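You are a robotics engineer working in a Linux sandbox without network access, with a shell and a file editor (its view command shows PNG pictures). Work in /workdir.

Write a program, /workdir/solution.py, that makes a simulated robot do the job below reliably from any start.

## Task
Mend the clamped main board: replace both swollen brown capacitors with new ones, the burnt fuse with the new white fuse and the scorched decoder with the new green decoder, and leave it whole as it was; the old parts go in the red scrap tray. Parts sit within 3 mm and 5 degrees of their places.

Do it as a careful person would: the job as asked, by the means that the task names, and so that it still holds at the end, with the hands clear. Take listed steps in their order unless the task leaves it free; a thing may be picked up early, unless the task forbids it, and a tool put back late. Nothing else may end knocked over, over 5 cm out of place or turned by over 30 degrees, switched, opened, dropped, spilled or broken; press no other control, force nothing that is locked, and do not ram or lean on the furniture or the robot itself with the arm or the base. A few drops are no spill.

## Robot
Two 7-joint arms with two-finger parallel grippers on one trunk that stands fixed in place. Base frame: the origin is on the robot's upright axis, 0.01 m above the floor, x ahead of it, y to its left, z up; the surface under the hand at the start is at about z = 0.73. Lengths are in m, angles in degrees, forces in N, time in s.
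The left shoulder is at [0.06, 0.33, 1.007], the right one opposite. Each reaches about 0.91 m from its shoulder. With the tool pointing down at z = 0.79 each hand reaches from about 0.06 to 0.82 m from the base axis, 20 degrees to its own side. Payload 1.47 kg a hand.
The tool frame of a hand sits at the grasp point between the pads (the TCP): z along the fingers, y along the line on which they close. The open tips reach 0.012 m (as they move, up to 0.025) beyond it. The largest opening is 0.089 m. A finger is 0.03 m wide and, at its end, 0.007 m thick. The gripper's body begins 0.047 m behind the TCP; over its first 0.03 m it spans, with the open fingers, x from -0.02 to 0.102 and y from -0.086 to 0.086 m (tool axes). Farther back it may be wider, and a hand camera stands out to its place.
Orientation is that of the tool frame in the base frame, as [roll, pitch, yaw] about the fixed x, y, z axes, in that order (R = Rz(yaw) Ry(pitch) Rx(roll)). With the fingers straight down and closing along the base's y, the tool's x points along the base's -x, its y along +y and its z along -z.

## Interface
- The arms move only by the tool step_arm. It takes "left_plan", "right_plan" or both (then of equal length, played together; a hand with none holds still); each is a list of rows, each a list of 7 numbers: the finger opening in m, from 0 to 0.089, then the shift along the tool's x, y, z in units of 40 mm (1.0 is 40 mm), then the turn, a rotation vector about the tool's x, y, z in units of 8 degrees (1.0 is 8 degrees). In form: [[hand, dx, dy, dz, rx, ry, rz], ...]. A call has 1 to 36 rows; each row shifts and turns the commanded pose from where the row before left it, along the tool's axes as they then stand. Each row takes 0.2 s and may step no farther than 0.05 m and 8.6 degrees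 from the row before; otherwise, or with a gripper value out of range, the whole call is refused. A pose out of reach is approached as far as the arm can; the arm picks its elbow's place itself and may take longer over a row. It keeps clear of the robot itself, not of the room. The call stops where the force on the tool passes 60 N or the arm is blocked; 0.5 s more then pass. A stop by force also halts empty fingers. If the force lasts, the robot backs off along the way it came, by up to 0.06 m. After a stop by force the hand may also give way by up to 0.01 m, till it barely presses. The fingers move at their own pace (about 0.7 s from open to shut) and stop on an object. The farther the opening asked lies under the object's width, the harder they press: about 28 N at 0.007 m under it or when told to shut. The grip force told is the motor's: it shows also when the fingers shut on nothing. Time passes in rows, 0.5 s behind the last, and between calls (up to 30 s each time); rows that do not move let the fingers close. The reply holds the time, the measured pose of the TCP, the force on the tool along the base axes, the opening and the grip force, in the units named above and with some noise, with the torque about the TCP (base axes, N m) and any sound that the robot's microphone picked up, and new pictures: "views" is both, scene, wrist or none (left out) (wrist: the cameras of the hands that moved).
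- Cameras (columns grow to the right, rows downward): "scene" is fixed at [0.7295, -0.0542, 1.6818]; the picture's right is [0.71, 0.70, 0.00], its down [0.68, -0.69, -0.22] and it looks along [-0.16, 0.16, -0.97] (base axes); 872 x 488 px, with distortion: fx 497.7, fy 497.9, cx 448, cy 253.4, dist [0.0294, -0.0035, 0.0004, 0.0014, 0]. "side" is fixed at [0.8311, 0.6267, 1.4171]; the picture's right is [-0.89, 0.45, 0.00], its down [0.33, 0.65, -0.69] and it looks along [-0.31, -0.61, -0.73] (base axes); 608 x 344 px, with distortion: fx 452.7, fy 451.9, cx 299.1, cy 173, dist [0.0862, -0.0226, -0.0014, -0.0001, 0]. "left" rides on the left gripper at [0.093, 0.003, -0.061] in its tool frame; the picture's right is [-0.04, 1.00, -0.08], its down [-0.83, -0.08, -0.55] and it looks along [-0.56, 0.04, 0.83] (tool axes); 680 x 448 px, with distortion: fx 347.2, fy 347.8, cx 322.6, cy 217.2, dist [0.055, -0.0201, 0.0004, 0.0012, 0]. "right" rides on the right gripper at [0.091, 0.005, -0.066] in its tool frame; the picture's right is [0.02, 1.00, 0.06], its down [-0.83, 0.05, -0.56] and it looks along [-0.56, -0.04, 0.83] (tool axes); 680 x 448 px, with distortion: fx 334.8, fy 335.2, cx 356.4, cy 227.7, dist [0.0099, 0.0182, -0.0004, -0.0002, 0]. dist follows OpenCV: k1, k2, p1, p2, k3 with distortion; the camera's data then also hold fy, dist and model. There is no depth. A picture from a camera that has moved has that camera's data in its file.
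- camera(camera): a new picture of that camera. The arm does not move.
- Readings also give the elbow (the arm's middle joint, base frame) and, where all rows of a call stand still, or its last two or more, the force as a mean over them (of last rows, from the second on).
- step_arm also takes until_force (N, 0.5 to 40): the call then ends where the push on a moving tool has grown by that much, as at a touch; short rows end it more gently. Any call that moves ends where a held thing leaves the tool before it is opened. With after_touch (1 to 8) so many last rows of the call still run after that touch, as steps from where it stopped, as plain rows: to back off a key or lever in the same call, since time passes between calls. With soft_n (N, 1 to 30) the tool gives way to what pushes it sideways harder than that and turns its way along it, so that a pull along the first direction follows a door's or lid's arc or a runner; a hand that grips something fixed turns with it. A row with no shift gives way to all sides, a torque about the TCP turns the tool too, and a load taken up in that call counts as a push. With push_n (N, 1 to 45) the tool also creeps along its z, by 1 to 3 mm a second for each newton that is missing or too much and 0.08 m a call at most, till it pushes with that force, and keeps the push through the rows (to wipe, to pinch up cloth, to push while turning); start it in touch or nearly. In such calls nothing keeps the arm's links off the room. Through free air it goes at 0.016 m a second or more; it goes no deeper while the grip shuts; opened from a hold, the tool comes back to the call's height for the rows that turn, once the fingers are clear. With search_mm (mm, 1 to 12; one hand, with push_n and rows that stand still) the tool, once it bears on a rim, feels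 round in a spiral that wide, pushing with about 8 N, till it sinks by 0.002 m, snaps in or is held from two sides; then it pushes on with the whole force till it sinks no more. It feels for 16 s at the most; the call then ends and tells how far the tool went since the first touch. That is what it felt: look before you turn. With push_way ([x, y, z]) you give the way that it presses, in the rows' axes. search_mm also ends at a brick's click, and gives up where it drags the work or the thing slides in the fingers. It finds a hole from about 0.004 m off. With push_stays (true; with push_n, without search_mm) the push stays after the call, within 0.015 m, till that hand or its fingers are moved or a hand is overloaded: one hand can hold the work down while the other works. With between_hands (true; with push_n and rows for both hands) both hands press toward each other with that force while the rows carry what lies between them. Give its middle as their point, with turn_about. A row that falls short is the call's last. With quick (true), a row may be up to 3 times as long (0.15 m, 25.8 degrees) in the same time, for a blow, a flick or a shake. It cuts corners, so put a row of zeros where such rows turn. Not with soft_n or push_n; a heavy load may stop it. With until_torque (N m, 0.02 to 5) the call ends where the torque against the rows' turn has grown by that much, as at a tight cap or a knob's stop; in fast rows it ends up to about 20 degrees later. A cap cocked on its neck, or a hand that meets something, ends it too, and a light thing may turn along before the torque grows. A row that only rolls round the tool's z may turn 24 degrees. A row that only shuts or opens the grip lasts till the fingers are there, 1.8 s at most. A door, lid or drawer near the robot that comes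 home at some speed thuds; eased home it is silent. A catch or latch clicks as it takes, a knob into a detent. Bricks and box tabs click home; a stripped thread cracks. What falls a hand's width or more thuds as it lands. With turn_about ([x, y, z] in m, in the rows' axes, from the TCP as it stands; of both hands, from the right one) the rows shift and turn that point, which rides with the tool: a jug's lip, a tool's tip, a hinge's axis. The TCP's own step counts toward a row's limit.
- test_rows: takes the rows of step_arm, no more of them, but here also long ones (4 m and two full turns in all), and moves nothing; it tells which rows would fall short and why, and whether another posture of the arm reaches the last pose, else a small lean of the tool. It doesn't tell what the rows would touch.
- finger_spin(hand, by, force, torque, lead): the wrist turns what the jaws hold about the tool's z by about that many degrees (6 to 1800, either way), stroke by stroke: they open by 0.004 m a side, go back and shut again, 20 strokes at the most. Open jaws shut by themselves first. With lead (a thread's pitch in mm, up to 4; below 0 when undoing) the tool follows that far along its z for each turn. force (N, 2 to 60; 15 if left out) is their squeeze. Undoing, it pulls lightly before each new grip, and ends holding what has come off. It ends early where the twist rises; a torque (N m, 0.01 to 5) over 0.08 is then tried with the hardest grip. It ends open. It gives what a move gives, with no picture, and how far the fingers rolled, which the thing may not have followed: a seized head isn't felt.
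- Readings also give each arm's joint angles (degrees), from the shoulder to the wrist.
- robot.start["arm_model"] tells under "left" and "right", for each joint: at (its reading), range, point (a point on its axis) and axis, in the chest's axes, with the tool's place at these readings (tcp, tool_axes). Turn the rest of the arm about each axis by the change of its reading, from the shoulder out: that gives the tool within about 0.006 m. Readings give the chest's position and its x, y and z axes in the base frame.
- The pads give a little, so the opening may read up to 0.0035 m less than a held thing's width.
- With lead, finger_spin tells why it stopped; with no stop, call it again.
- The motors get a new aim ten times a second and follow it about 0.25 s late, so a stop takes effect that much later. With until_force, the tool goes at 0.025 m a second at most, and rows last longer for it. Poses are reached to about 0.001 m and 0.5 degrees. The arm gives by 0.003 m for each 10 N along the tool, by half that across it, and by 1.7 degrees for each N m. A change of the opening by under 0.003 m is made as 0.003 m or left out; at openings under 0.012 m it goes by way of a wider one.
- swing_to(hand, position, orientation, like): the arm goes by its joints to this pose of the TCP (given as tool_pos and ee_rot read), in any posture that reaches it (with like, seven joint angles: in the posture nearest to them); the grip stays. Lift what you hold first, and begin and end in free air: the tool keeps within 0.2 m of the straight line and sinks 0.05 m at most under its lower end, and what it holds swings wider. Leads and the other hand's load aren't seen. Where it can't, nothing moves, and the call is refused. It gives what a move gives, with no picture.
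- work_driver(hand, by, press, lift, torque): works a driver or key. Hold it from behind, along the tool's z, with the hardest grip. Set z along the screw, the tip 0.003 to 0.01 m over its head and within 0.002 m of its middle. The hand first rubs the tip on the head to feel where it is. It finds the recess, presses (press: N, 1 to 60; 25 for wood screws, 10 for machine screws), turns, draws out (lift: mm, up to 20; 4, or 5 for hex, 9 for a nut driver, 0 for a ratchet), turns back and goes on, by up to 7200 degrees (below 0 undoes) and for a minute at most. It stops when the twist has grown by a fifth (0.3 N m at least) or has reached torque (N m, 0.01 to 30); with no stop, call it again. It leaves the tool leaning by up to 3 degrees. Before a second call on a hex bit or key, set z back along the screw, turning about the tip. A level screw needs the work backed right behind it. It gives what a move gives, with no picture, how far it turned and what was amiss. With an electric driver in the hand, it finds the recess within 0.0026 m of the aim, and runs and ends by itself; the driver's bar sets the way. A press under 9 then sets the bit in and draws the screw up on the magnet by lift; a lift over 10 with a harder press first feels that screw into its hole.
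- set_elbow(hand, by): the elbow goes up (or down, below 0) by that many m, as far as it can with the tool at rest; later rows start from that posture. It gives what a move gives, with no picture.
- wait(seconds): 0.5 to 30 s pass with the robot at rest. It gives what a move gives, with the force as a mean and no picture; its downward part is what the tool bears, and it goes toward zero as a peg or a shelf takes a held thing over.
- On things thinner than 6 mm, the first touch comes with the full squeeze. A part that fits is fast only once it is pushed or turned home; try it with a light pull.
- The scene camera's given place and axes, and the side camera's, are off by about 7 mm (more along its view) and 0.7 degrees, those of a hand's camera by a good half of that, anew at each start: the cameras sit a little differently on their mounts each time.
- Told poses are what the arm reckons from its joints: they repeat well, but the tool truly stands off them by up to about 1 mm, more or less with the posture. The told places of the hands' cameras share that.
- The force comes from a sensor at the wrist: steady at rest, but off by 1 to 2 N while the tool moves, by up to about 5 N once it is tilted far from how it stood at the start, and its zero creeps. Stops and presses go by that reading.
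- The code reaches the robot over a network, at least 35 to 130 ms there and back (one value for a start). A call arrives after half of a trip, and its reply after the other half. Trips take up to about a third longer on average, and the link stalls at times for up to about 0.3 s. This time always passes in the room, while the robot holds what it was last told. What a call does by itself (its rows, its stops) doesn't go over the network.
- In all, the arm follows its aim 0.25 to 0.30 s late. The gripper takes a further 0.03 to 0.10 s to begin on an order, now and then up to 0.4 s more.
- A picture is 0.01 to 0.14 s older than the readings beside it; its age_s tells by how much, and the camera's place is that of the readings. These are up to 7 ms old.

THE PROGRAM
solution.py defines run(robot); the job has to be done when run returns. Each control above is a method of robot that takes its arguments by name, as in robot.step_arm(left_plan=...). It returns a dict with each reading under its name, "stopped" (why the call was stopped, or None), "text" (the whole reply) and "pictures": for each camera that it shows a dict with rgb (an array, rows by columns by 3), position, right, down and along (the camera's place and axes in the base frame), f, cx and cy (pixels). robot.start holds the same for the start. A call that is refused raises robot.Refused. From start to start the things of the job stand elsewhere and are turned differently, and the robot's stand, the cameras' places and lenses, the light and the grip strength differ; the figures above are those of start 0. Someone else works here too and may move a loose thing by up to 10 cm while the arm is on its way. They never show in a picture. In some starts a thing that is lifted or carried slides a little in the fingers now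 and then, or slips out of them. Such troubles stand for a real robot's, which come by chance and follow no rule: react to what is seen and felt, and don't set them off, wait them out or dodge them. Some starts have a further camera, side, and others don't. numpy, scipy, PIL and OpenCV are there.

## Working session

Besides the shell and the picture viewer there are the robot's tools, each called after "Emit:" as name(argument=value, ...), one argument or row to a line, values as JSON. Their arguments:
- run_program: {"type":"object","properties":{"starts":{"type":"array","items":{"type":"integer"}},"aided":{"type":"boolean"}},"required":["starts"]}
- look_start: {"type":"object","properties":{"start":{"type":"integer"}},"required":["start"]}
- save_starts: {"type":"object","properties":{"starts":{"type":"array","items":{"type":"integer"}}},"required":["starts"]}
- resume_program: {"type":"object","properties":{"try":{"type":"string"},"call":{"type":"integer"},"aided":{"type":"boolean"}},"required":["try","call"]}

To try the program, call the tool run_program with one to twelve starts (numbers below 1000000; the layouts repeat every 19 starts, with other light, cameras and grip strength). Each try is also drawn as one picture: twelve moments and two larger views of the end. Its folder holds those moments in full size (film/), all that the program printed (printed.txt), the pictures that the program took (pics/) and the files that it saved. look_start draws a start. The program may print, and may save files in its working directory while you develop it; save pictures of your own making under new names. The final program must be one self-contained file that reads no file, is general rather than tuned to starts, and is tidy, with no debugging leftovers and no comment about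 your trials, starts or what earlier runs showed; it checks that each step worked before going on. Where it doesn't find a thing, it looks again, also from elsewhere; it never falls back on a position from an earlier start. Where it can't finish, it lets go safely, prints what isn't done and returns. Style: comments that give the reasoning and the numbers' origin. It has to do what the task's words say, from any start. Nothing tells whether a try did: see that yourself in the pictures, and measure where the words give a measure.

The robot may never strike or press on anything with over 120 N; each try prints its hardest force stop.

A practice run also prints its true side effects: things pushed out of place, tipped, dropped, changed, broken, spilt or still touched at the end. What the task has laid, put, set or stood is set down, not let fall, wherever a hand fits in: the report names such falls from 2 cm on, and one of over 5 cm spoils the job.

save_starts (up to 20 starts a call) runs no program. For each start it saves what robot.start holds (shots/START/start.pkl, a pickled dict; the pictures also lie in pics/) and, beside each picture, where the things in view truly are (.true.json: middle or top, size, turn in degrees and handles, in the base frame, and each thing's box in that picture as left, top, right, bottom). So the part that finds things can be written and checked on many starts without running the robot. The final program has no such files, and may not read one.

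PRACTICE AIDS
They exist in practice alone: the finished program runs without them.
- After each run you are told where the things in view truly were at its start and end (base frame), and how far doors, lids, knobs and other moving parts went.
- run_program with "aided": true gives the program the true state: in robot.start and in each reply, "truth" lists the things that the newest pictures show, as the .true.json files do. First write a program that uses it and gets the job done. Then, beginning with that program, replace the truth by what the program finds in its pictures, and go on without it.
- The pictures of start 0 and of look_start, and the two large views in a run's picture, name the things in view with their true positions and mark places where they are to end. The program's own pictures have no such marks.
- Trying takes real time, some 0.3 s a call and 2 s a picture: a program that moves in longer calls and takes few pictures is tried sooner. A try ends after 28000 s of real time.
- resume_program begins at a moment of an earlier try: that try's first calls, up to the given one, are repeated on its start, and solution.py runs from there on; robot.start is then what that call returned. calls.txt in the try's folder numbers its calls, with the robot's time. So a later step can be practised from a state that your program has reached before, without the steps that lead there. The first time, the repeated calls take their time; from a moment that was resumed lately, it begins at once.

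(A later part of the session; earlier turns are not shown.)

```bash
cd /workdir && sed -n 420,662p src/d_job.py
```

```text
        arm.set_grip(arm.width + PLAY)
        arm.move_by(HOVER * Z, step=0.015)
        return t

    def scrap(self, arm):
        """Lay the held part on a free piece of the tray's floor."""
        bench = self.bench
        view = self.look_at(arm, bench.tray[:3, 3], 0.26)
        view.hands += self.load_boxes(arm)
        self.find_tray([view])
        points = grid(bench.tray @ shift(3 * MM * Z), *bench.tray_size[:2] - 6 * MM, 0.003)
        rgb, seen = view.ground(points)
        self.put_down(arm, points, ndimage.binary_closing(np.pad(resembles(rgb, rgb[seen]) & seen, 2, "edge"))[2:-2, 2:-2])

    def set_aside(self, arm, sideways=0.0, useful=lambda t: True):
        """Lay the held part on the bare table in front of the mat, where both arms reach easily."""
        bench, kind = self.bench, arm.load
        line = np.linspace((0.35, sideways, bench.level(bench.TABLE_TOP)), (0.48, sideways, bench.level(bench.TABLE_TOP)), 14)
        middle = line[np.abs(bench.off_mat(line) - 0.07).argmin()]
        view = self.look_at(arm, middle, 0.28)
        view.hands += self.load_boxes(arm)
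        points = grid(shift(middle), 0.08, 0.14, 0.004)
        free = ndimage.binary_closing(bench.bare(view, points)[1]) & (bench.off_mat(points) > 0)
        if kind is not COVER and kind.flatness(arm.level @ arm.held) < 0.7:
            # A standing part is leant over as far as the hand's plug and camera allow, to settle on its side.
            tilt = np.degrees(np.arcsin(arm.level[2, 0]))
            leans = (turn(Y, 55 - tilt), turn(Y, -30 - tilt), turn(X, 35), turn(X, -35))
            arm.level = max((arm.level @ lean for lean in leans), key=lambda t: kind.flatness(t @ arm.held))
        t = self.put_down(arm, points, free, useful)
        bench.loose.insert(0, (kind, t))

    def choose_grip(self, options):
        """The cheapest (arm, grip) that is free and within reach, and the fingers' play; or None.
        In a tight place, less play and a smaller margin have to do."""
        options = sorted(options, key=lambda option: option[1].cost + option[0].strain(option[1].t))
        for margin, play in ((3 * MM, PLAY), (2 * MM, 8 * MM), (0.5 * MM, 5 * MM)):
            boxes = self.bench.obstacles(margin)
            for arm, grip in options:
                if grip.clear(boxes, play) and arm.reaches(grip.t) and arm.reaches(shift(HOVER * Z) @ grip.t):
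                    return arm, grip, play
        return None

    def pick_up(self, kind, t, arm, grip, play):
        """Lift a loose part, after a last look that it still lies at pose t."""
        bench = self.bench
        bench.loose.insert(0, (kind, t))
        up = unit(Z - grip.t[:3, 1] * grip.t[2, 1])         # in the plane of the pads
        arm.set_grip(grip.width + play)
        self.travel(arm, shift(HOVER * up) @ grip.t)
        x, support = fit(kind.outlines(self.look(arm), lambda x: moved(t, x), bench.k, bench.fixtures()),
                         (1, 1, 0.1, 0.1, 0.1, 2), (5, 3, 2))
        if support < 0.4:
            raise Failed("the %s is no longer where it was" % kind.name)
        grip, t = grip.on(moved(t, x) @ inverse(t)), moved(t, x)
        above = kind.footprint[2] * bench.k + 4 * MM
        arm.settle(shift(above * up) @ grip.t)
        # So thin a part as a fuse needs the tips right on the ground, so for that they feel for it.
        if arm.touch(-up * (above + 2 * MM * isinstance(kind, Fuse))):
            short = (arm.at[:3, 3] - grip.t[:3, 3]) @ up
            arm.bear(0)
            arm.move_by(up * max(tip(grip.width) - tip(arm.grip) + 0.5 * MM, 0))
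            if short > 2.5 * MM:
                raise Failed("the fingers met something beside the %s" % kind.name)
        arm.close_on(kind, t, grip.width)
        bench.loose.pop(0)
        arm.move_by(HOVER * Z, step=0.01)

    def fetch(self, seat):
        """Pick up the part for a seat, in a grip from which it can be fitted, and give that arm. A
        part that lies too far, too close to something or the wrong way round is first laid out."""
        bench, kind = self.bench, seat.new
        fitters = {arm: list(itertools.islice(self.seat_grips(arm, seat), 4)) for arm in self.arms}

        def ready(t, most_strain=2.0):
            if kind is COVER:
                options = [(arm, grip.on(t)) for arm in self.arms for grip in fitters[arm]]
            else:
                options = [(arm, grip) for arm in self.arms for grip in kind.ready_grips(t, bench.k)
                           if fitters[self.other(arm) if kind.prongs else arm] and kind.flatness(t) > 0.7]
            return self.choose_grip((arm, grip) for arm, grip in options if arm.strain(grip.t) < most_strain)

        for _ in range(3):
            t = self.find_cover() if kind is COVER else self.find(kind)
            choice = ready(t)
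            if choice:
                self.pick_up(kind, t, *choice)
                return choice[0]
            choice = self.choose_grip(itertools.product(self.arms, kind.any_grips(t, bench.k)))
            if not choice:
                break
            self.pick_up(kind, t, *choice)
            self.set_aside(choice[0], 0.05 * choice[0].side, lambda t: kind.flatness(t) < 0.98 or ready(t, 0.6))
        bench.loose.append((kind, t))
        raise Failed("the %s cannot be gripped where it lies" % kind.name)

    def measure_held(self, arm, sightings, either_end):
        """Find how a part sits in a hand from (view, the hand's pose); the first is the hand's own.
        The pads leave it free only in their plane. The two arms may disagree by a millimetre."""
        kind, k = arm.load, self.bench.k

        def place(index):
            return lambda x: shift(x[6:] * MM * (index > 0)) @ sightings[index][1] @ moved(arm.held, x)

        outlines = [o for i, (view, _) in enumerate(sightings) for o in kind.outlines(view, place(i), k)]
        x, support = fit(outlines, (4, 0.3, 4, 1.5, 8, 1.5, 1, 1, 1), (16, 10, 6, 3, 2, 2))
        if support < 0.4:
            raise Failed("the %s does not sit in the fingers as it should" % kind.name)
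        turned = key_turn(kind, [(view, place(i)(x)) for i, (view, _) in enumerate(sightings)], k, either_end)
        arm.held = moved(arm.held, x) @ turned

    def meeting_pose(self, giver):
        """Where a hand offers a part: low over the bare table, leaning so that the hands form a V."""
        return pose(pointing_down(90 * giver.side, -45), (0.43, 0, self.bench.level(0) + 0.09))

    def hand_over(self, giver, seat):
        """The other hand takes the part by its top, in a grip that suits the seat."""
        taker, kind = self.other(giver), giver.load
        self.travel(giver, self.meeting_pose(giver))
        sightings = [(self.look(giver), giver.at)]
        self.measure_held(giver, sightings, True)
        part, boxes = giver.at @ giver.held, hand_boxes(giver.at, giver.width)
        for grip in self.seat_grips(taker, seat):
            before = part @ shift(0.05 * Z) @ grip.t
            if (all(hand_clear(part @ grip.t, grip.width + play, boxes, MM) for play in (0, PLAY))
                    and taker.reaches(before) and taker.at_ease(taker.solve(part @ grip.t, taker.posture(before)))):
                break
        else:
            raise Failed("the %s cannot be handed over as it is held" % kind.name)
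        taker.set_grip(grip.width + PLAY)
        self.travel(taker, before, alone=False)
        self.measure_held(giver, sightings + [(self.look(taker), giver.at)], False)
        seen = giver.at @ giver.held
        part = frame(seen[:3, 2], part[:3, 1], seen[:3, 3])
        taker.settle(part @ shift(0.02 * Z) @ grip.t)
        if taker.move(part @ grip.t, until_force=4):
            raise Failed("the fingers bumped into the %s" % kind.name)
        taker.close_on(kind, seen, grip.width)
        giver.set_grip(OPEN)
        return taker

    def inspect(self, arm):
        """Turn a held part before the other hand's camera. Views from several sides tell the part's
        place in the fingers apart from any disagreement between the arms."""
        watcher, start, wrist = self.other(arm), arm.aim, arm.joints[6]
        boxes = hand_boxes(watcher.at, watcher.width) + self.bench.obstacles()
        rolls = [0]
        for way in (1, -1):
            for roll in range(20 * way, 140 * way, 20 * way):
                if (not arm.at_ease(np.r_[arm.joints[:6], wrist + roll]) or max(rolls) - roll > 140
                        or not hand_clear(start @ turn(Z, roll), arm.width, boxes, 4 * MM)):
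                    break
                rolls.append(roll)
        sightings = [(self.look(arm), arm.at)]
        for roll in sorted({min(rolls), (min(rolls) + max(rolls)) / 2, max(rolls)}):
            arm.move(start @ turn(Z, roll))
            sightings.append((self.look(watcher), arm.at))
        self.measure_held(arm, sightings, False)
        arm.move(arm.aim @ shift(-0.05 * Z))
        self.park(watcher)

    def push_in(self, arm, seat):
        """Bring the held part down into its seat and press until it snaps home."""
        bench, kind = self.bench, seat.new
        ways = [shift(seat.place * bench.k) @ turn(Z, yaw) @ inverse(arm.held) for yaw in ((0, 180) if kind is FUSE else (0,))]
        home = self.hover(arm, seat, min(ways, key=lambda t: arm.strain(bench.board @ t) - 9 * arm.reaches(bench.board @ t)))
        arm.settle(shift(0.011 * Z) @ home)
        arm.heard = ""
        if arm.touch(-0.015 * Z):
            arm.bear(5)
            if kind.prongs or arm.at[2, 3] > home[2, 3] + 2.5 * MM:
                arm.search()
            for force in range(10, 47, 6):
                off = arm.at[:3, 3] - home[:3, 3]
                if "snap" in arm.heard or not -3 * MM < off[2] < 5 * MM or np.linalg.norm(off[:2]) > 4 * MM:
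                    break
                arm.bear(force)
            arm.bear(0)
        if "snap" not in arm.heard:
            arm.move_by(HOVER * Z, step=0.008)
            return False
        seat.holds = kind
        arm.set_grip(arm.width + PLAY)
        arm.move_by(HOVER * Z, step=0.012)
        return True

    def fit_new(self, seat):
        if seat.holds:
            return
        arm = self.fetch(seat)
        if seat.new.prongs:
            arm = self.hand_over(arm, seat)
            self.inspect(arm)
        for _ in range(3):
            if self.push_in(arm, seat):
                return
        raise Failed("the %s did not go in" % seat.new.name)

    def remove(self, seat):
        arm = self.nearest(self.bench.tray[:3, 3])
        self.pull_out(arm, seat)
        if seat.old is COVER:
            self.set_aside(arm, 0.17 * arm.side)
        else:
            self.scrap(arm)

    def let_go(self):
        """After a mishap: take the hands out of the work, and lay down what they hold."""
        for arm in self.arms:
            arm.move_by(0.04 * Z - 0.02 * arm.aim[:3, 2], step=0.01)
        for arm in self.arms:
            if arm.load:
                self.set_aside(arm, 0.05 * arm.side)

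    def attempt(self, step, *arguments, tries=3):
        for _ in range(tries):
            try:
                step(*arguments)
                return True
            except Failed as trouble:
                print("Trouble:", trouble)
                self.let_go()
        return False

    def mend(self):
        if not self.attempt(self.survey):
            return
        bench = self.bench
        for seat in bench.capacitors:
            self.attempt(self.remove, seat)
        for seat in bench.capacitors:
            self.attempt(self.fit_new, seat)
        self.attempt(self.remove, bench.fuse)
        self.attempt(self.fit_new, bench.fuse)
        self.attempt(self.remove, bench.cover)
        self.attempt(self.remove, bench.decoder)
        self.attempt(self.fit_new, bench.decoder)
        self.attempt(self.fit_new, bench.cover)
        for arm in self.arms:
            self.park(arm)


def run(robot):
    Repair(robot).mend()
```

```bash
cd /workdir && cat src/b2_parts.py src/b3_bench.py
```

```text
# ---------------------------------------------------------------- the parts
# All things of the job share one scale k, which is measured on the board. The sizes here are in mm
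# at k = 1, read off close-up pictures. A part's frame lies at its body's middle and is parallel to
# the board's when the part is seated.

class Grip:
    """A hand's pose on a part, the part's width between the pads, and a cost: lower is better."""

    def __init__(self, t, width, cost):
        self.t, self.width, self.cost = t, width, cost

    def on(self, t):
        return Grip(t @ self.t, self.width, self.cost)

    def clear(self, boxes, play):
        """Whether the hand is free, both shut on the part and open by that much more."""
        return hand_clear(self.t, self.width + play, boxes) and hand_clear(self.t, self.width, boxes)


class Kind:
    """A kind of part."""

    PRONG_LENGTH = 5.6
    lying = pose()          # turns it onto its side, with its longest extent along x
    prongs = ()             # pins or tabs as (x, size along x, size along y); they key it to its socket
    round = False           # whether it may roll about its long axis
    yaw_step, tilts = 180, (0, -10, 10, -20, 20, -30, 30)      # of a hand that holds it at its seat

    def __init__(self, name, tone):
        self.name, self.tone = name, tone
        self.size = np.ptp(self.body, axis=0)
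        self.footprint = np.abs(self.lying[:3, :3] @ self.size)
        self.solid = np.vstack([self.body] + [np.array([x * MM, 0, -self.size[2] / 2 - self.PRONG_LENGTH * MM])
                                              for x, _, _ in self.prongs])

    def box(self, t, k):
        return Box(t, -k * (self.size / 2 + bool(self.prongs) * self.PRONG_LENGTH * MM * Z), k * self.size / 2)

    def outlines(self, view, place, k, behind=()):
        return [Outline(view, self.body * k, self.tone, place, 0.8, behind)]

    def spot(self, rgb, seen, points, k, count):
        """Likely poses of such parts in a level map, as (score, pose); 1 is a clear find."""
        likeness = ramp(self.tone(rgb), 0.25, 0.55) * seen
        patches = ndimage.label(likeness > 0.5)[0]
        areas = np.bincount(patches.ravel()) * np.linalg.norm(points[0, 1, :2] - points[0, 0, :2]) ** 2
        likeness *= (patches == 0) | (areas[patches] < 4 * np.prod(self.footprint[:2] * k))      # not the cloth
        return [(score / 0.6, t @ self.lying)
                for score, t in best_rectangles(likeness, points, self.footprint[:2] * k, count=count)]

    def seat_grips(self, k):
        """The ways to hold the part by its top as it goes in or out, in the part's frame."""
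        for depth, tilt, yaw in itertools.product(self.depths, self.tilts, range(0, 360, self.yaw_step)):
            attitude = pointing_down(yaw, tilt)
            width = k * np.ptp(self.body @ attitude[:3, 1])
            yield Grip(placed(attitude, tip(width) * Z, (k * self.size[2] / 2 - depth * MM) * Z), width,
                       abs(tilt) / 25 + (self.depths[0] - depth) / 4)

    def flatness(self, t):
        """1 for a part that lies on its side, 0 for one that stands on end or on edge."""
        length, _, thickness = (t @ inverse(self.lying))[2, :3]
        return np.sqrt(max(1 - length ** 2, 0)) if self.round else abs(thickness)

    def rest_frame(self, t):
        """For a loose part: z upward as far as its shape allows, and x along its longer side."""
        axes = list((t @ inverse(self.lying))[:3, :3].T)
        if self.round and self.flatness(t) > 0.7:
            up = Z - axes[0] * axes[0][2]
        else:
            up = axes.pop(np.abs(axes)[:, 2].argmax())
        return frame(up * up[2], np.cross(up * up[2], axes[0]), t[:3, 3])

    def extent(self, t, k):
        """The box round a loose part, prongs included."""
        corners = apply(inverse(self.rest_frame(t)) @ t, self.solid * k)
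        return Box(self.rest_frame(t), corners.min(0), corners.max(0))

    def loose_grip(self, box, yaw, tilt=0, roll=0, slide=0.0, raised=0.0):
        """A grip on a loose part with that extent. The middle of the tips, or with a tilt their lower
        corner, lies `slide` from its middle toward the camera, and `reach` less `raised` below it."""
        across, width = pointing_down(yaw, 0, roll), 2 * box.half[1 - yaw // 90 % 2]
        point = [-FINGER_HALF_WIDTH * np.sign(tilt), 0, tip(width)]
        hand = placed(across @ turn(Y, tilt), point, apply(across, [slide, 0, self.reach * MM - raised]))
        return Grip(box.t @ hand, width, (abs(tilt) + abs(roll)) / 40 + (abs(slide) + 3 * raised) / 0.02)

    def any_grips(self, t, k):
        """All ways to lift a loose part; its prongs, or a fuse's ends, give the poorest hold."""
        box = self.extent(t, k)
        for yaw, tilt, raised in itertools.product((0, 90, 180, 270), (0, -20, 20, 40), (0, 0.55)):
            farthest = max(box.half[yaw // 90 % 2] - 6 * MM + (0 if tilt else FINGER_HALF_WIDTH - 3 * MM), 0)
            rolls = (0, -15, 15, -30, 30) if self.round and self.flatness(t) > 0.7 and not yaw % 180 else (0,)
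            for roll, slide in itertools.product(rolls, np.unique(np.linspace(-farthest, farthest, 5))):
                grip = self.loose_grip(box, yaw, tilt, roll, slide, raised * self.reach * MM)
                grip.cost += 1.5 * (abs(grip.t[:3, 1] @ t[:3, 2 if self.prongs else 0]) > 0.7)
                yield grip

    def ready_grips(self, t, k):
        """The grips on a loose part from which it can be fitted. A part with prongs is held by the
        11 mm next to them, prongs to the camera, which leaves its top to the other hand."""
        box = self.extent(t, k)
        yaw = 90 * round(heading(-t[:3, 2] @ box.t[:3, :3]) / 90)
        slide = k * (self.size[2] - self.PRONG_LENGTH * MM) / 2 - 11 * MM + FINGER_HALF_WIDTH
        return [self.loose_grip(box, yaw, 0, roll, slide) for roll in ((0, -15, 15) if self.round else (0,))]


class Capacitor(Kind):
    body, lying, round, prongs = drum(8, -11, 11), turn(Y, 90), True, ((-4, 1, 3), (4, 3, 1))
    yaw_step, depths, reach = 30, (13.5, 11), 7


class Decoder(Kind):
    body, lying, prongs = block((-15, -3, -8.4), (15, 3, 8.4)), turn(X, 90), ((-4.3, 13.6, 1.2), (9, 5.2, 1.2))
    depths, reach = (12, 9), 2.6


class Cover(Kind):
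    body, yaw_step, depths = block((-22.75, -15.9, -13.35), (22.75, 15.9, 13.35)), 90, (18,)


class Fuse(Kind):
    body, round, reach = apply(turn(Y, 90), drum(2.25, -12, 12)), True, 2.4
    barrel = apply(turn(Y, 90), drum(2.3, -7, 7))

    def outlines(self, view, place, k, behind=()):
        """The barrel has a colour of its own; the end caps mirror their surroundings."""
        return [Outline(view, self.barrel * k, self.tone, place, 0.3, behind),
                Outline(view, self.body * k, self.tone, place, 1, behind)]

    def spot(self, rgb, seen, points, k, count):
        """It may differ little from the table, but nothing else there is a short thin bar."""
        found = best_rectangles(self.tone(rgb) - 0.7 * red(rgb), points, self.footprint[:2] * k, ridge_score,
                                ndimage.binary_erosion(seen, iterations=3), count)
        return [(score / 0.15, t) for score, t in found]

    def ready_grips(self, t, k):
        """The clips are closer together than a finger is wide, so only a finger's corner fits."""
        return [self.loose_grip(self.extent(t, k), yaw, 40) for yaw in (0, 180)]

    def seat_grips(self, k):
        return self.ready_grips(pose(), k)


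CAPACITOR, OLD_CAPACITOR = Capacitor("new capacitor", blue), Capacitor("swollen capacitor", dark)
DECODER, OLD_DECODER = Decoder("new decoder", green), Decoder("scorched decoder", dark)
FUSE, OLD_FUSE = Fuse("new fuse", white), Fuse("burnt fuse", dark)
COVER = Cover("shield cover", white)


def measure_loose(kind, views, guess, k, behind):
    """A loose part's pose and its support. A stripe or a neighbour may have misled the first guess,
    or the part may stand on end or lean on something, so while it fits badly, such poses are tried."""
    fits, flat = [], kind.rest_frame(guess)
    turns = [(turn(Z, yaw), 0) for yaw in (0, 25, -25, 90)] + [(pose(), aside) for aside in (3, -3)]
    turns += [(turn(Z, yaw) @ turn(axis, angle), 0) for angle in (90, 25, -25) for yaw in (0, 90)
              for axis in ((Y,) if kind.round else (X, Y))]
    for turned, aside in turns:
        lift = np.ptp(apply(turned @ kind.lying, kind.body)[:, 2]) - kind.footprint[2]
        start = flat @ shift((0, aside * MM, k * lift / 2)) @ turned @ kind.lying
        outlines = [o for view in views for o in kind.outlines(view, lambda x: moved(start, x), k, behind)]
        x, support = fit(outlines, (4, 4, 3, 5, 5, 10), (8, 5, 3, 2, 2))
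        fits.append((moved(start, x), support))
        if support > 0.75:
            break
    return max(fits, key=lambda found: found[1])


def keying_evidence(kind, view, t, k):
    """How well a picture shows the prongs, and a capacitor's stripe and top, where pose t puts them."""
    eye, bottom, evidence = apply(inverse(t), view.t[:3, 3]), -kind.size[2] / 2 / MM, 0
    across = unit(np.cross(Z, eye))
    pixel = np.linalg.norm(eye) / view.lens[0, 0] / k / MM

    def colours(points, behind=()):
        points = apply(t, np.asarray(points) * k * MM)
        return view.colours(view.project(points)), view.sees(points, behind)

    body = [Box(t, -k * kind.size / 2, k * kind.size / 2)]
    for x, size_x, size_y in kind.prongs:       # each prong has two long edges
        half = (abs(across[0]) * size_x + abs(across[1]) * size_y) / 2
        line = np.linspace((x, 0, bottom - 1.5), (x, 0, bottom - 4.5), 6)
        for side in (-across, across):
            (inner, outer), seen = colours([line + side * max(half - 1.5 * pixel, 0),
                                            line + side * (half + 1.5 * pixel)], body)
            contrast = seen.all(0) @ np.log((inner + 15) / (outer + 15)) / len(line)
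            evidence += min(np.sqrt(np.mean(contrast ** 2)), 0.8)
    if kind is CAPACITOR:
        ring = drum(1, 0, 0)[:36] / MM
        rgb, seen = colours([ring * 8 + z * Z for z in range(-9, 10, 3)])
        seen &= ring @ unit(eye * [1, 1, 0]) > 0.35
        stripe = seen & (ring[:, 0] < -0.92)        # 45 degrees wide, on the -x side, and not blue
        evidence += ((1 - 2 * ramp(blue(rgb), 0.05, 0.3)) * stripe).sum() / 35
        end, end_seen = colours(ring * 4 + 11 * np.sign(eye[2]) * Z)
        if abs(eye[2]) > 0.25 * np.linalg.norm(eye) and seen.any() and end_seen.any():
            # In red light the metal top is brighter than the blue sleeve; the underside is not.
            metal = np.log((np.median(end[end_seen, 0]) + 15) / (np.percentile(rgb[seen, 0], 30) + 15))
            evidence += np.sign(eye[2]) * (ramp(metal, 0, 0.5) - 0.5)
    return evidence


def key_turn(kind, sightings, k, either_end):
    """The turn of a part within its own outline that the sightings (view, pose) bear out best."""
    def best(turns):
        return max(turns, key=lambda turned: sum(keying_evidence(kind, view, t @ turned, k) for view, t in sightings))

    rough = best(turn(X, end) @ turn(Z, roll) for end in (0, 180)[:1 + either_end]
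                 for roll in range(0, 360, 10 if kind is CAPACITOR else 180))
    return best(rough @ turn(Z, roll) for roll in range(-8, 9, 2)) if kind is CAPACITOR else rough


# ---------------------------------------------------------------- the bench

class Seat:
    """A place on the board: the kinds that come out of it and go into it, and their middle in mm."""

    def __init__(self, old, new, place):
        self.old, self.new, self.place = old, new, np.array(place) * MM
        self.holds = old


class Bench:
    """What is known of the things on the table. The board's frame lies in the middle of its top,
    with x toward the shield cover; the mat's likewise, with x toward the tray."""

    PLATE = block((-76, -45.8, -0.5), (76, 45.8, 0))
    MAT_TOP, TABLE_TOP = -19.2, -25.35
    CLAMP = (((-80, -50, MAT_TOP), (80, 50, -12)), ((-76, -46, -12), (76, 46, 0)))
    FITTINGS = (((-21, 10, 0), (-7, 24, 2.5)), ((32, -44, 0), (68, -25, 11)),                     # chip, jacks
                ((-15.5, -34.2, 0), (-9.3, -25.8, 11)), ((5.3, -34.2, 0), (11.5, -25.8, 11)),     # fuse clips
                ((-58, -26, 0), (-42, -17, 5.5)), ((-58, 18, 0), (-42, 27, 5.5)),                 # sockets
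                ((21, 10, 0), (52, 17, 5.5)))
    MAT = ((-250, -79.5, TABLE_TOP - MAT_TOP), (250, 79.5, 0))
    HOLDERS = (((-187.5, 36, 0), (-172.5, 44, 8.4)), ((-141.5, 36, 0), (-126.5, 44, 8.4)),        # pink, fixed to the mat
               ((-193.2, -21, 0), (-188.8, -9, 8.4)), ((-175.2, -21, 0), (-170.8, -9, 8.4)),
               ((-142.5, -22.2, 0), (-114.5, -15.8, 8.4)))
    TRAY = np.array([51.5, 43.5, 22]) * MM     # half its length and width, and its height

    def __init__(self):
        # Until the survey, only the height counts: the table is at about 0.73 and the clamp 3 cm high.
        self.board, self.k = shift((0.6, 0, 0.77)), 1.28
        self.capacitors = [Seat(OLD_CAPACITOR, CAPACITOR, (-49.8, y, 17.3)) for y in (22.7, -21.3)]
        self.fuse = Seat(OLD_FUSE, FUSE, (-1.7, -29.2, 7.4))
        self.decoder = Seat(OLD_DECODER, DECODER, (36.4, 13.6, 14.4))
        self.cover = Seat(COVER, COVER, (36.4, 13.6, 13.65))
        self.seats = [*self.capacitors, self.fuse, self.decoder, self.cover]
        self.mat = self.tray = self.tray_size = self.board_print = self.cover_print = None
        self.loose = []      # (kind, pose) of the parts that were last seen lying about

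    def level(self, height):
        return self.board[2, 3] + height * self.k * MM

    def boxes(self, t, corners):
        return [Box(t, *np.multiply(pair, self.k * MM)) for pair in corners]

    def seated(self, seat):
        return self.board @ shift(seat.place * self.k)

    def on_board(self, but=()):
        return self.boxes(self.board, self.FITTINGS) + [seat.holds.box(self.seated(seat), self.k)
                                                        for seat in self.seats if seat.holds and seat not in but]

    def tray_walls(self):
        x, y, z = self.tray_size
        return [Box(self.tray, (s * x, s * y, 0), corner) for s in (-1, 1)
                for corner in ((s * (x - 4 * MM), -s * y, z), (-s * x, s * (y - 4 * MM), z))]

    def fixtures(self, but=()):
        """All that stands on the mat."""
        boxes = self.boxes(self.board, self.CLAMP) + self.on_board(but)
        return boxes if self.mat is None else boxes + self.boxes(self.mat, self.HOLDERS) + self.tray_walls()

    def obstacles(self, margin=0.0, but=()):
        """All that a hand must keep off, widened by the margin, but for some seats' parts."""
        boxes = [Box(shift(self.level(self.TABLE_TOP) * Z), (-2, -2, -1), (2, 2, 0))] + self.fixtures(but)
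        if self.mat is not None:
            boxes += self.boxes(self.mat, [self.MAT])
        boxes += [kind.extent(t, self.k) for kind, t in self.loose]
        return [box.widened(margin) for box in boxes]

    def off_mat(self, points):
        """How far points lie beyond the mat's edge; below 0 on the mat."""
        return (np.abs(apply(inverse(self.mat), points)[..., :2]) - np.multiply(self.MAT[1][:2], self.k * MM)).max(-1)

    def onto_ground(self, points):
        height = self.level(np.where(self.off_mat(points) < 0, self.MAT_TOP, self.TABLE_TOP))
        return points * [1, 1, 0] + np.multiply.outer(height, Z)

    def bare(self, view, points):
        """Which points of the ground are in sight, and which of them show mere mat or table."""
        around = self.onto_ground(grid(self.mat, 0.35, 0.2, 0.01))
        samples, usable = view.ground(around, self.fixtures())
        rgb, seen = view.ground(points, self.fixtures())
        return seen, seen & (resembles(rgb, samples[usable & (self.off_mat(around) < 0)])
                             | resembles(rgb, samples[usable & (self.off_mat(around) > 0)]))

    def spot_loose(self, view, middle, half, step):
        """The likely new parts in a square of the ground, as (score, kind, pose). A part has bare
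        ground round it, unlike a fold of cloth, and what is taken for one part is not used again."""
        ground = self.onto_ground(grid(shift(middle), half, half, step))
        seen, bare = (cv2.blur(np.float32(mask), (int(0.08 / step),) * 2) for mask in self.bare(view, ground))
        taken = [box.widened(1.5 * MM) for box in self.fixtures()] + [Box(self.tray, self.tray_size * [-1, -1, 0], self.tray_size)]
        taken += [kind.box(t, self.k).widened(5 * MM) for kind, t in self.loose if kind is COVER]
        found = []
        for kind, count in ((CAPACITOR, 3), (DECODER, 1), (FUSE, 2)):
            points = ground + kind.footprint[2] * self.k / 2 * Z
            rgb, free = view.ground(points, taken)
            for score, t in kind.spot(rgb, free, points, self.k, count):
                at = np.linalg.norm(points - t[:3, 3], axis=-1).argmin()
                if score > 0.4 and bare.flat[at] > 0.5 * seen.flat[at]:
                    found.append((score, kind, t))
                    taken.append(Box(t, -self.k * kind.size * [0.55, 0.55, 0.85], self.k * kind.size * [0.55, 0.55, 0.85]))
        return found
```

```bash
cd /workdir && cat src/b1_vision.py; cat dev/log.py; cat lg; cat build.sh; ls runs | tail -8
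```

```text
# ---------------------------------------------------------------- pictures

class View:
    """A picture with its camera. `hands` are the boxes of the hands, which may hide things in it."""

    def __init__(self, picture, hands=(), correction=np.zeros(6)):
        self.rgb = cv2.GaussianBlur(np.float32(picture["rgb"]), (0, 0), 0.6)
        self.lens = np.array([[picture["f"], 0, picture["cx"]], [0, picture.get("fy", picture["f"]), picture["cy"]],
                              [0, 0, 1]])
        self.dist = np.array(picture.get("dist", np.zeros(5)), float)
        self.t = frame(picture["along"], picture["down"], picture["position"]) @ nudge(correction)
        self.hands = hands

    def project(self, points):
        local = (points - self.t[:3, 3]) @ self.t[:3, :3]
        x, y = np.moveaxis(local[..., :2] / np.maximum(local[..., 2:], MM), -1, 0)
        k1, k2, p1, p2, k3 = self.dist
        r2 = np.minimum(x * x + y * y, 2)      # past the picture's corners the polynomial would fold back
        gain = 1 + r2 * (k1 + r2 * (k2 + r2 * k3)) + 2 * np.clip(p1 * y + p2 * x, -0.1, 0.1)
        return np.stack([x * gain + p2 * r2, y * gain + p1 * r2], -1) * np.diag(self.lens)[:2] + self.lens[:2, 2]

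    def colours(self, pixels):
        pixels = np.float32(pixels)
        flat = pixels.reshape(len(pixels), -1, 2)
        found = cv2.remap(self.rgb, flat, None, cv2.INTER_LINEAR, borderMode=cv2.BORDER_REPLICATE)
        return found.reshape(*pixels.shape[:-1], 3)

    def sees(self, points, boxes=()):
        """Which points lie in the picture, with no hand and none of the boxes in front of them."""
        pixels = self.project(points)
        seen = np.all((pixels > 3) & (pixels < np.array(self.rgb.shape[1::-1]) - 4), -1)
        for box in (*self.hands, *boxes):
            seen[seen] = ~box.between(self.t[:3, 3], points[seen])
        return seen

    def ground(self, points, boxes=()):
        """The colours on a grid that lies behind the hands and boxes, and which points are in sight."""
        free = np.ones(self.rgb.shape[:2], np.uint8)
        for box in (*self.hands, *boxes):
            if apply(inverse(self.t), box.corners())[:, 2].min() > 0.01:
                cv2.fillConvexPoly(free, cv2.convexHull(np.int32(self.project(box.corners()))), 0)
        pixels = np.float32(self.project(points))
        return self.colours(pixels), cv2.remap(free, pixels, None, cv2.INTER_NEAREST) > 0


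def grid(t, half_x, half_y, step):
    """Points on the xy plane of a pose: x grows with the column, y with the row."""
    x, y = np.meshgrid(*(np.arange(-round(half / step), round(half / step) + 1) * step for half in (half_x, half_y)))
    return apply(t, np.stack([x, y, 0 * x], -1))


# A tone maps colours to a number that is high on one kind of thing. Hues are taken as shares of the
# brightness, so shade hardly changes them; the 30 counts added calm the grain in dark places.

def ramp(value, low, high):
    return np.clip((value - low) / (high - low), 0, 1)


def excess(rgb, channel):
    """By how much one colour outweighs both others."""
    return (rgb[..., channel] - np.maximum(rgb[..., channel - 1], rgb[..., channel - 2])) / (rgb.sum(-1) + 30)


def green(rgb):
    return ramp(excess(rgb, 1), -0.03, 0.17)     # the slate mat has about 0, board and decoder 0.2


def blue(rgb):
    return ramp(excess(rgb, 2), 0.02, 0.2)       # the mat has up to 0.05, a capacitor 0.15 to 0.35


def red(rgb):
    """Red and pink, but not the orange of a wooden table, whose green lies midway."""
    r, g, b = np.moveaxis(rgb, -1, 0)
    return ramp((r - g - np.maximum(g - b, 0)) / (r + g + b + 30), 0, 0.3)


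def cool(rgb):
    """The slate mat against the wooden table."""
    return ramp((rgb[..., 2] - rgb[..., 0]) / (rgb.sum(-1) + 30), -0.14, -0.03)


def white(rgb):
    return np.log(rgb.min(-1) + 15)


def dark(rgb):
    return -np.log(rgb.mean(-1) + 20)


def resembles(rgb, sample):
    """Where the colour is that of most of the sample, be it in half shade."""
    if not len(sample):
        return np.zeros(rgb.shape[:-1], bool)
    ratio = np.log((rgb + 20) / (np.median(sample, 0) + 20))
    return (np.ptp(ratio, axis=-1) < 0.22) & (abs(ratio.mean(-1)) < 0.6)


def strip_mean(image, angle, length, width, along=0, across=0):
    """At each pixel, the mean over a turned rectangle that lies so far along and across from it."""
    size = int(np.hypot(length / 2 + abs(along), width / 2 + abs(across))) + 1
    x, y = np.moveaxis(grid(turn(Z, -angle), size, size, 1)[..., :2], -1, 0)
    kernel = ramp(length / 2 - abs(x - along), -0.5, 0.5) * ramp(width / 2 - abs(y - across), -0.5, 0.5)
    return cv2.filter2D(np.float32(image), -1, np.float32(kernel / kernel.sum()))


def patch_score(image, angle, length, width):
    """How much a rectangle stands out from a rim around it that is a third of its width wide."""
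    inside = strip_mean(image, angle, length, width)
    outer = length + width / 1.5, width + width / 1.5
    share = length * width / np.prod(outer)
    return inside - 0.8 * (strip_mean(image, angle, *outer) - share * inside) / (1 - share)


def ridge_score(image, angle, length, width):
    """How much both halves of a thin bar stand out from each of its sides and ends. A mere step in
    brightness or a longer line gets nothing."""
    halves = [strip_mean(image, angle, length / 2, width * 0.8, along=s * length / 4) for s in (-1, 1)]
    around = [strip_mean(image, angle, length / 2, width, along=a * length / 4, across=s * 1.3 * width)
              for a in (-1, 1) for s in (-1, 1)]
    around += [strip_mean(image, angle, 1.5 * width, width, along=s * (length / 2 + 1.3 * width)) for s in (-1, 1)]
    return (np.minimum(*halves) + np.mean(halves, 0)) / 2 - np.max(around, 0)


def best_rectangles(image, points, size, scorer=patch_score, allowed=True, count=1, angles=range(0, 180, 10)):
    """The best places and headings for a rectangle in a level map, as (score, pose)."""
    step = np.linalg.norm(points[0, 1, :2] - points[0, 0, :2])
    scores = np.array([scorer(image, angle, *np.divide(size, step)) for angle in angles])
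    best, found = scores.max(0) * allowed, []
    for _ in range(count):
        row, column = np.unravel_index(best.argmax(), best.shape)
        found.append((best[row, column], pose(turn(Z, angles[scores[:, row, column].argmax()]), points[row, column])))
        best[np.linalg.norm(points - points[row, column], axis=-1) < 0.7 * size[0]] = -1
    return found


# ---------------------------------------------------------------- fitting outlines

def block(lo, hi):
    """The corners of a box given in mm."""
    return Box(pose(), np.multiply(lo, MM), np.multiply(hi, MM)).corners()


def drum(radius, bottom, top):
    """Points on both rims of an upright cylinder given in mm."""
    angles = np.radians(np.arange(0, 360, 10))
    return np.array([[radius * np.cos(a), radius * np.sin(a), z] for z in (bottom, top) for a in angles]) * MM


def scaled(t, k):
    return t @ np.diag([k, k, k, 1])


class Outline:
    """The outline of a convex solid in one view; place(x) is its pose for the unknowns x. An edge is
    where the tone falls. To the share `any_step`, any change of colour counts instead: that is
    sharper than a hue, and also serves for metal, which may be brighter or darker than its ground."""

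    def __init__(self, view, solid, tone, place, any_step=0.0, behind=()):
        self.view, self.solid, self.tone, self.place = view, solid, tone, place
        self.any_step, self.behind = any_step, behind

    def pixels(self, x, points):
        return self.view.project(apply(self.place(x), points))

    def edges(self, x):
        """Points in sight on the outline, and beside each a point a little farther round it."""
        corners = self.pixels(x, self.solid)
        ring = cv2.convexHull(np.float32(corners), returnPoints=False)[:, 0]
        ring = np.r_[ring, ring[0]]
        run = np.r_[0, np.cumsum(np.linalg.norm(np.diff(self.solid[ring], axis=0), axis=1))]
        at = (np.arange(90) + 0.5) / 90 * run[-1]
        points, ahead = (np.column_stack([np.interp(at + lead, run, c) for c in self.solid[ring].T])
                         for lead in (0, 0.05 * MM))
        seen = self.view.sees(apply(self.place(x), points), self.behind)
        return points[seen], ahead[seen]

    def trace(self, x, reach):
        """Search up to `reach` pixels across the outline for the steepest outward fall of the tone.
        Gives the function from the unknowns to the misses in pixels, and a weight for each."""
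        points, ahead = self.edges(x)
        if not len(points):
            return lambda x: np.zeros(0), np.zeros(0)
        pixels = self.pixels(x, points)
        along = unit(self.pixels(x, ahead) - pixels)
        out = along[:, ::-1] * [1, -1]
        steps = np.arange(-reach - 4, reach + 4.1, 0.25)
        lines = pixels[:, None] + steps[:, None] * out[:, None]
        rgb = sum(self.view.colours(lines + side * along[:, None]) for side in (-1, 0, 1)) / 3
        sigma = 4 * max(0.9, reach / 8)
        tone, colour = (ndimage.gaussian_filter1d(values, sigma, 1, order=1) * 2.5 * sigma   # a sharp step's height
                        for values in (self.tone(rgb), rgb / (np.linalg.norm(rgb.mean(1), axis=1) + 25)[:, None, None]))
        fall = self.any_step * np.linalg.norm(colour, axis=2) - (1 - self.any_step) * tone
        best = (fall * ramp(abs(steps), reach + 1, reach) * (1 - 0.3 * (steps / reach) ** 2)).argmax(1)
        rows = np.arange(len(best))
        found, weights = lines[rows, best], ramp(fall[rows, best], 0.04, 0.15)
        return lambda x: ((self.pixels(x, points) - found) * out).sum(1), weights


def fit(outlines, spread, reaches=(12, 6, 3, 2)):
    """The unknowns, each expected within its spread of 0, that lay the outlines on the pictures'
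    edges. Also gives the support: the share of the outlines that then has an edge within 2 pixels,
    taken for the direction in which that is worst, so two matching long sides don't hide a slip."""
    spread = np.array(spread, float)
    x = np.zeros(len(spread))
    for reach in reaches:
        traces, weights = zip(*(outline.trace(x, reach) for outline in outlines))
        weights = np.concatenate(weights)
        miss, *nudged = (np.concatenate([trace(x + d) for trace in traces]) for d in (0, *np.diag(spread / 100)))
        slopes, step = (np.array(nudged) - miss) * 100, np.zeros(len(x))
        for tolerance in np.geomspace(2 * reach, max(reach / 4, 1.2), 6):       # stray edges count less and less
            trust = weights / (1 + ((miss + step @ slopes) / tolerance) ** 2) ** 2 / max(1.5, reach / 2) ** 2
            step = -np.linalg.solve(slopes * trust @ slopes.T + np.eye(len(x)), slopes * trust @ miss + x / spread)
        x = x + step * spread
    good = (weights > 0) & (abs(miss + step @ slopes) < 2)
    borne_out, in_all = (slopes * share @ slopes.T + 4 * np.eye(len(x)) for share in (good, 1))
    return x, min(np.linalg.eigvals(np.linalg.solve(in_all, borne_out)).real.min(), good.sum() / 30)


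class Finger(Outline):
    """The edges of a hand's own finger that stand against the background in its camera: the pad's
    tip, the pad's far edge, the back's near edge and the near corner. Figures are in mm."""

    def __init__(self, view, opening, side, place):
        super().__init__(view, None, dark, place)
        y, z = opening / 2 / MM + 0.2, tip(opening) / MM
        runs = (((-14.9, y, z - 32), (-14.9, y, z - 5), 12), ((-10, y, z - 0.45), (10, y, z - 0.45), 10),
                ((15.1, y + 3, z - 0.9), (15.1, y + 6, z - 0.9), 4), ((15.9, y + 6.8, z - 5), (15.9, y + 6.8, z - 14), 6))
        mirror = np.array([1, side, 1]) * MM
        self.points = np.vstack([np.linspace(a, b, n) for a, b, n in runs]) * mirror
        self.ahead = self.points + 0.01 * side * np.vstack([[np.subtract(b, a)] * n for a, b, n in runs]) * mirror

    def edges(self, x):
        return self.points, self.ahead


# ---------------------------------------------------------------- printed surfaces

def detail(rgb, seen):
    """The fine detail of a map, with the same contrast in glare as in shade."""
    image = cv2.GaussianBlur(rgb.mean(-1), (0, 0), 0.8)
    seen = cv2.erode(np.float32(seen), np.ones((5, 5)))

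    def around(values, sigma):
        return cv2.GaussianBlur(values * seen, (0, 0), sigma) / (cv2.GaussianBlur(seen, (0, 0), sigma) + 1e-3)

    fine = image - around(image, 3)
    return np.clip(fine / np.sqrt(around(fine ** 2, 8) + 4), -2.5, 2.5) * seen


class Print:
    """What is printed on a flat surface, as the first pictures showed it, to find it again by."""

    STEP = 0.4 * MM

    def __init__(self, sightings, half_x, half_y, behind=()):
        self.points = grid(pose(), half_x, half_y, self.STEP)
        images, seen = zip(*(self.map(view, apply(t, self.points), behind) for view, t in sightings))
        self.image = np.float32(np.sum(images, 0) / np.maximum(np.sum(seen, 0), 1))

    @staticmethod
    def map(view, points, behind):
        rgb, seen = view.ground(points, behind)
        return detail(rgb, seen), seen

    def search(self, view, t, distance, angles, behind=()):
        """The pose, within a distance of t and turned by one of the angles, at which it matches best."""
        radius = np.linalg.norm(self.points[0, 0])
        points = grid(t, distance + radius, distance + radius, self.STEP)
        image = self.map(view, points, behind)[0]

        def match(image, angle, *_):
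            turned = np.float32(grid(turn(Z, -angle), radius, radius, self.STEP) - self.points[0, 0]) / self.STEP
            return cv2.filter2D(image, -1, cv2.remap(self.image, turned[..., 0], turned[..., 1], cv2.INTER_LINEAR),
                                borderType=cv2.BORDER_CONSTANT)

        return t @ best_rectangles(image, grid(pose(), *[distance + radius] * 2, self.STEP), (1, 1), match,
                                   angles=angles)[0][1]


class Patches:
    """A print in one view, matched square by square; it is fitted like an Outline. Squares count
    less the farther they are from the focus, so that the fit is best there."""

    def __init__(self, view, printed, place, focus=(0, 0, 0), behind=()):
        self.view, self.printed, self.place, self.focus, self.behind = view, printed, place, focus, behind

    def trace(self, x, reach):
        known, (half_x, half_y, _), step = self.printed.image, self.printed.points[-1, -1], Print.STEP
        half, margin = min(16, len(known) // 2 - 1), reach + 2
        image, seen = Print.map(self.view, grid(self.place(x), half_x + margin * step, half_y + margin * step, step),
                                self.behind)
        points, found, weights = [], [], []
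        for row, column in itertools.product(*(range(half, n - half, min(20, n // 10 + 1)) for n in known.shape)):
            square = known[row - half:row + half + 1, column - half:column + half + 1]
            window = np.s_[row - half:row + half + 2 * margin + 1, column - half:column + half + 2 * margin + 1]
            if seen[window].mean() < 0.8 or square.std() < 0.4:
                continue
            likeness = cv2.matchTemplate(image[window], square, cv2.TM_CCOEFF_NORMED)
            _, best, _, (u, v) = cv2.minMaxLoc(likeness[1:-1, 1:-1])
            peak = [at + 1 - margin + (a - c) / (2 * (a + c - 2 * b) - 1e-6)          # the top of a parabola
                    for at, (a, b, c) in ((u, likeness[v + 1, u:u + 3]), (v, likeness[v:v + 3, u + 1]))]
            point = self.printed.points[row, column]
            points.append(point)
            found.append(point + np.r_[np.clip(peak, -margin, margin), 0] * step)
            weights.append(2 * ramp(best, 0.45, 0.7) / (1 + (np.linalg.norm((point - self.focus)[:2]) / 0.04) ** 2))
        points = np.reshape(points, (-1, 3))
        pixels = self.view.project(apply(self.place(x), np.reshape(found, (-1, 3))))
        return lambda x: (self.view.project(apply(self.place(x), points)) - pixels).ravel(), np.repeat(weights, 2)


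import pickle, time as _time, traceback as _tb
class Logged:
    def __init__(s,robot):
        s.r=robot; s.start=robot.start; s.Refused=robot.Refused; s.n=0; s.f=open('log.txt','w'); s.t0=_time.time(); s.rec=[('start',s.slim(robot.start))]; s.truth={}
    def slim(s,r):
        r=dict(r); r['pictures']={c:dict(p,rgb=None) for c,p in (r.get('pictures') or {}).items()}; return r
    def state(s):
        j=s.job; b=j.bench; nm=lambda k:k and k.name
        return dict(arms=[dict(at=a.at,aim=a.aim,width=a.width,grip=a.grip,joints=a.joints,load=nm(a.load),held=a.held,level=getattr(a,'level',None),eye_correction=a.eye_correction) for a in j.arms],
            bench=dict(board=b.board.copy(),k=b.k,mat=b.mat,tray=b.tray,tray_size=b.tray_size),loose=[(nm(e[0]),*e[1:]) for e in b.loose],holds=[nm(x.holds) for x in b.seats])
    def note(s,*a): print('#',*a,file=s.f); s.f.flush()
    def __getattr__(s,name):
        def call(**k):
            try: r=getattr(s.r,name)(**k)
            except s.Refused as e: s.note('REFUSED',name,e); s.rec.append((name,str(e))); raise
            s.n+=1
            if not hasattr(s.r,'replay'): s.rec.append((name,s.slim(r),s.n,s.state()))
            h=k.get('hand') or ('left' if 'left_plan' in k else 'right')
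            if 'time' in r and h+'_tool_pos' in r:
                o=' '.join('%s=%s'%(a[:6],b) for a,b in k.items() if a not in('left_plan','right_plan','position','orientation','like','hand','push_way'))
                st=(r['stopped'] or '').replace('the force on the tool changed by as much as was asked','TOUCH').split('; the commanded')[0]
                print(s.n,r['time'],name[:2],h[0].upper(),len(k.get(h+'_plan',[])),o,np.array(r[h+'_tool_pos'])*1000,'F',np.array(r[h+'_force']),'w',round(r[h+'_grip_width']*1000,1),*([np.int32(r[h+'_joint angles'])] if name=='swing_to' else []),st,r.get('heard') or '',file=s.f)
            else: print(s.n,name,k.get('camera') or r['text'],file=s.f)
            s.f.flush(); s.last=r
            return r
        return call
def _show(v):
    if isinstance(v,np.ndarray) and v.shape==(4,4): return 'T(%s %s)'%(v[:3,3]*1000,Rotation.from_matrix(v[:3,:3]).as_euler('xyz',degrees=True).round())
    if isinstance(v,np.ndarray): return str(v*(1000 if v.shape==(3,) else 1)) if v.size<13 else '.'
    if isinstance(v,(tuple,list)): return '('+' '.join(_show(a) for a in v)+')' if len(v)<9 else '.'
    if isinstance(v,(float,np.floating)): return '%.3g'%v
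    if isinstance(v,Grip): return 'Grip(%s %.1f c%.1f)'%(_show(v.t),v.width*1000,v.cost)
    if isinstance(v,Seat): return 'seat:'+v.new.name.split()[-1]
    return getattr(v,'name',None) or (str(v) if isinstance(v,(int,bool,str,np.bool_,type(None))) else '.')
_run=run; MAXFAIL=4
def run(robot):
    import warnings; warnings.simplefilter('ignore')
    np.set_printoptions(precision=1,suppress=True,linewidth=220,formatter={'float':lambda v:'%.1f'%v,'int':str})
    L=Logged(robot); G=globals()
    def wrap(f,name,args=True):
        def g(*a,**k):
            t0=_time.process_time()
            if name in('remove','fit_new','scrap','set_aside','hand_over','inspect','push_in','let_go','pick_up','survey','drag'): L.note('>>',name,_show(a[1:]))
            try: r=f(*a,**k)
            except Failed as e:
                if not hasattr(e,'told'): e.told=1; L.note('FAILED in',name,e); L.fails=L.__dict__.get('fails',0)+1
                if L.fails>MAXFAIL: raise RuntimeError('too many failures')
                raise
            if name=='fit': L.note('  fit',_tb.extract_stack(limit=2)[0].name,r[0],'%.2f'%r[1])
            elif name in('measure_held',): L.note(name,_show(a[1].held))
            elif name in('register','calibrate','survey'): L.note(name,_show(a[0].bench.board),'%.4f'%a[0].bench.k,*([_show(a[0].bench.mat),_show(a[0].bench.tray)] if name=='survey' else []))
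            elif r is not None or name in('choose_grip','examine'): L.note(name,'->',_show(r),'%.1fs'%(_time.process_time()-t0))
            return r
        return g
    G['fit']=wrap(G['fit'],'fit')
    for c,names in((Repair,'remove fit_new scrap set_aside hand_over inspect push_in let_go pick_up survey calibrate register examine find_cover plan_pull put_down choose_grip measure_held drag'),(Bench,'spot_loose')):
        for n in names.split():
            if hasattr(c,n): setattr(c,n,wrap(getattr(c,n),n))
    _i=Repair.__init__
    def init(self,r): _i(self,r); L.job=self
    Repair.__init__=init
    _s=Arm.settle
    def settle(self,t,*a,**k): _s(self,t,*a,**k); L.note('settle',(self.at[:3,3]-t[:3,3])*1000,turn_between(t,self.at))
    Arm.settle=settle
    try: _run(L)
    except Exception: L.note(_tb.format_exc()); print(_tb.format_exc()[-400:])
    finally:
        L.note('END real %.0f s cpu %.0f'%(_time.time()-L.t0,_time.process_time()))
        if not hasattr(robot,'replay'): pickle.dump((L.rec,[p and p.__dict__ for p in(L.job.bench.board_print,L.job.bench.cover_print)]),open('rec.pkl','wb'))
#!/bin/bash
# lg RUN FROM TO [all]
f=$(ls -d /workdir/runs/$1*|head -1)/log.txt
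grep -n "" $f | sed -n "$2,$3p" | sed 's/stopped in row \([0-9]*\) ([a-z]* hand)://; s/  */ /g; s/\.0\([] ]\)/\1/g; s/-0\([] ]\)/0\1/g; s/new //g' | if [ -n "$4" ]; then cat; else grep -E "#|TOUCH|snap|pop|thud|search|left the" | grep -v -E "spot_loose|fit find_tray|fit register|plan_pull|>> pick_up"; fi | cut -c1-${W:-150}
cd /workdir; if [ "$1" = final ]; then cat src/*.py > solution.py; else cat src/*.py dev/log.py > solution.py; fi; python -c "import ast;ast.parse(open('solution.py').read())"; python -m pyflakes solution.py 2>/dev/null | head
011_start25
011_start30
011_start31
011_start36
012_start4
013_start1
013_start2
013_start3
```

```bash
cd /workdir && ls runs/013_start3; wc -l runs/013_start*/log.txt; cat runs/013_start3/printed.txt | head -40; grep -n ">>" runs/013_start3/log.txt | cut -c1-80 | head -60
```

```text
calls.txt
film
film.png
log.txt
pics
printed.txt
solution.py
   833 runs/013_start1/log.txt
  1025 runs/013_start2/log.txt
   609 runs/013_start3/log.txt
  2467 total
Trouble: the new capacitor did not go in
Trouble: the new capacitor did not go in
Trouble: the new capacitor did not go in
e 929, in swing
    stopped = self.order(self.robot.swing_to, hand=self.name, position=target[:3, 3].tolist(),
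                         orientation=angles.tolist(), like=joints.tolist())
  File "solution.py", line 901, in order
    raise NoWay("a move of the %s arm was refused (%s)" % (self.name, refusal))
<run_path>.NoWay: a move of the left arm was refused (it found no way there; nothing moved)

1:# >> survey ()
61:# >> remove (seat:capacitor)
100:# >> scrap (right)
113:# >> remove (seat:capacitor)
150:# >> scrap (right)
162:# >> fit_new (seat:capacitor)
176:# >> pick_up (new capacitor T([684.0 212.9 762.0] [-90.0 -78.0 -125.0]) left
188:# >> hand_over (left seat:capacitor)
208:# >> inspect (right)
221:# >> push_in (right seat:capacitor)
239:# >> push_in (right seat:capacitor)
259:# >> push_in (right seat:capacitor)
276:# >> let_go ()
279:# >> set_aside (right -0.05)
291:# >> fit_new (seat:capacitor)
304:# >> pick_up (new capacitor T([417.2 -6.2 754.0] [-90.0 -66.0 25.0]) left Gr
316:# >> hand_over (left seat:capacitor)
335:# >> inspect (right)
348:# >> push_in (right seat:capacitor)
367:# >> push_in (right seat:capacitor)
379:# >> push_in (right seat:capacitor)
391:# >> let_go ()
394:# >> set_aside (right -0.05)
406:# >> fit_new (seat:capacitor)
419:# >> pick_up (new capacitor T([364.1 -58.0 754.0] [90.0 36.0 -7.0]) right Gr
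431:# >> hand_over (right seat:capacitor)
450:# >> inspect (left)
463:# >> push_in (left seat:capacitor)
484:# >> push_in (left seat:capacitor)
495:# >> push_in (left seat:capacitor)
507:# >> let_go ()
510:# >> set_aside (left 0.05)
```

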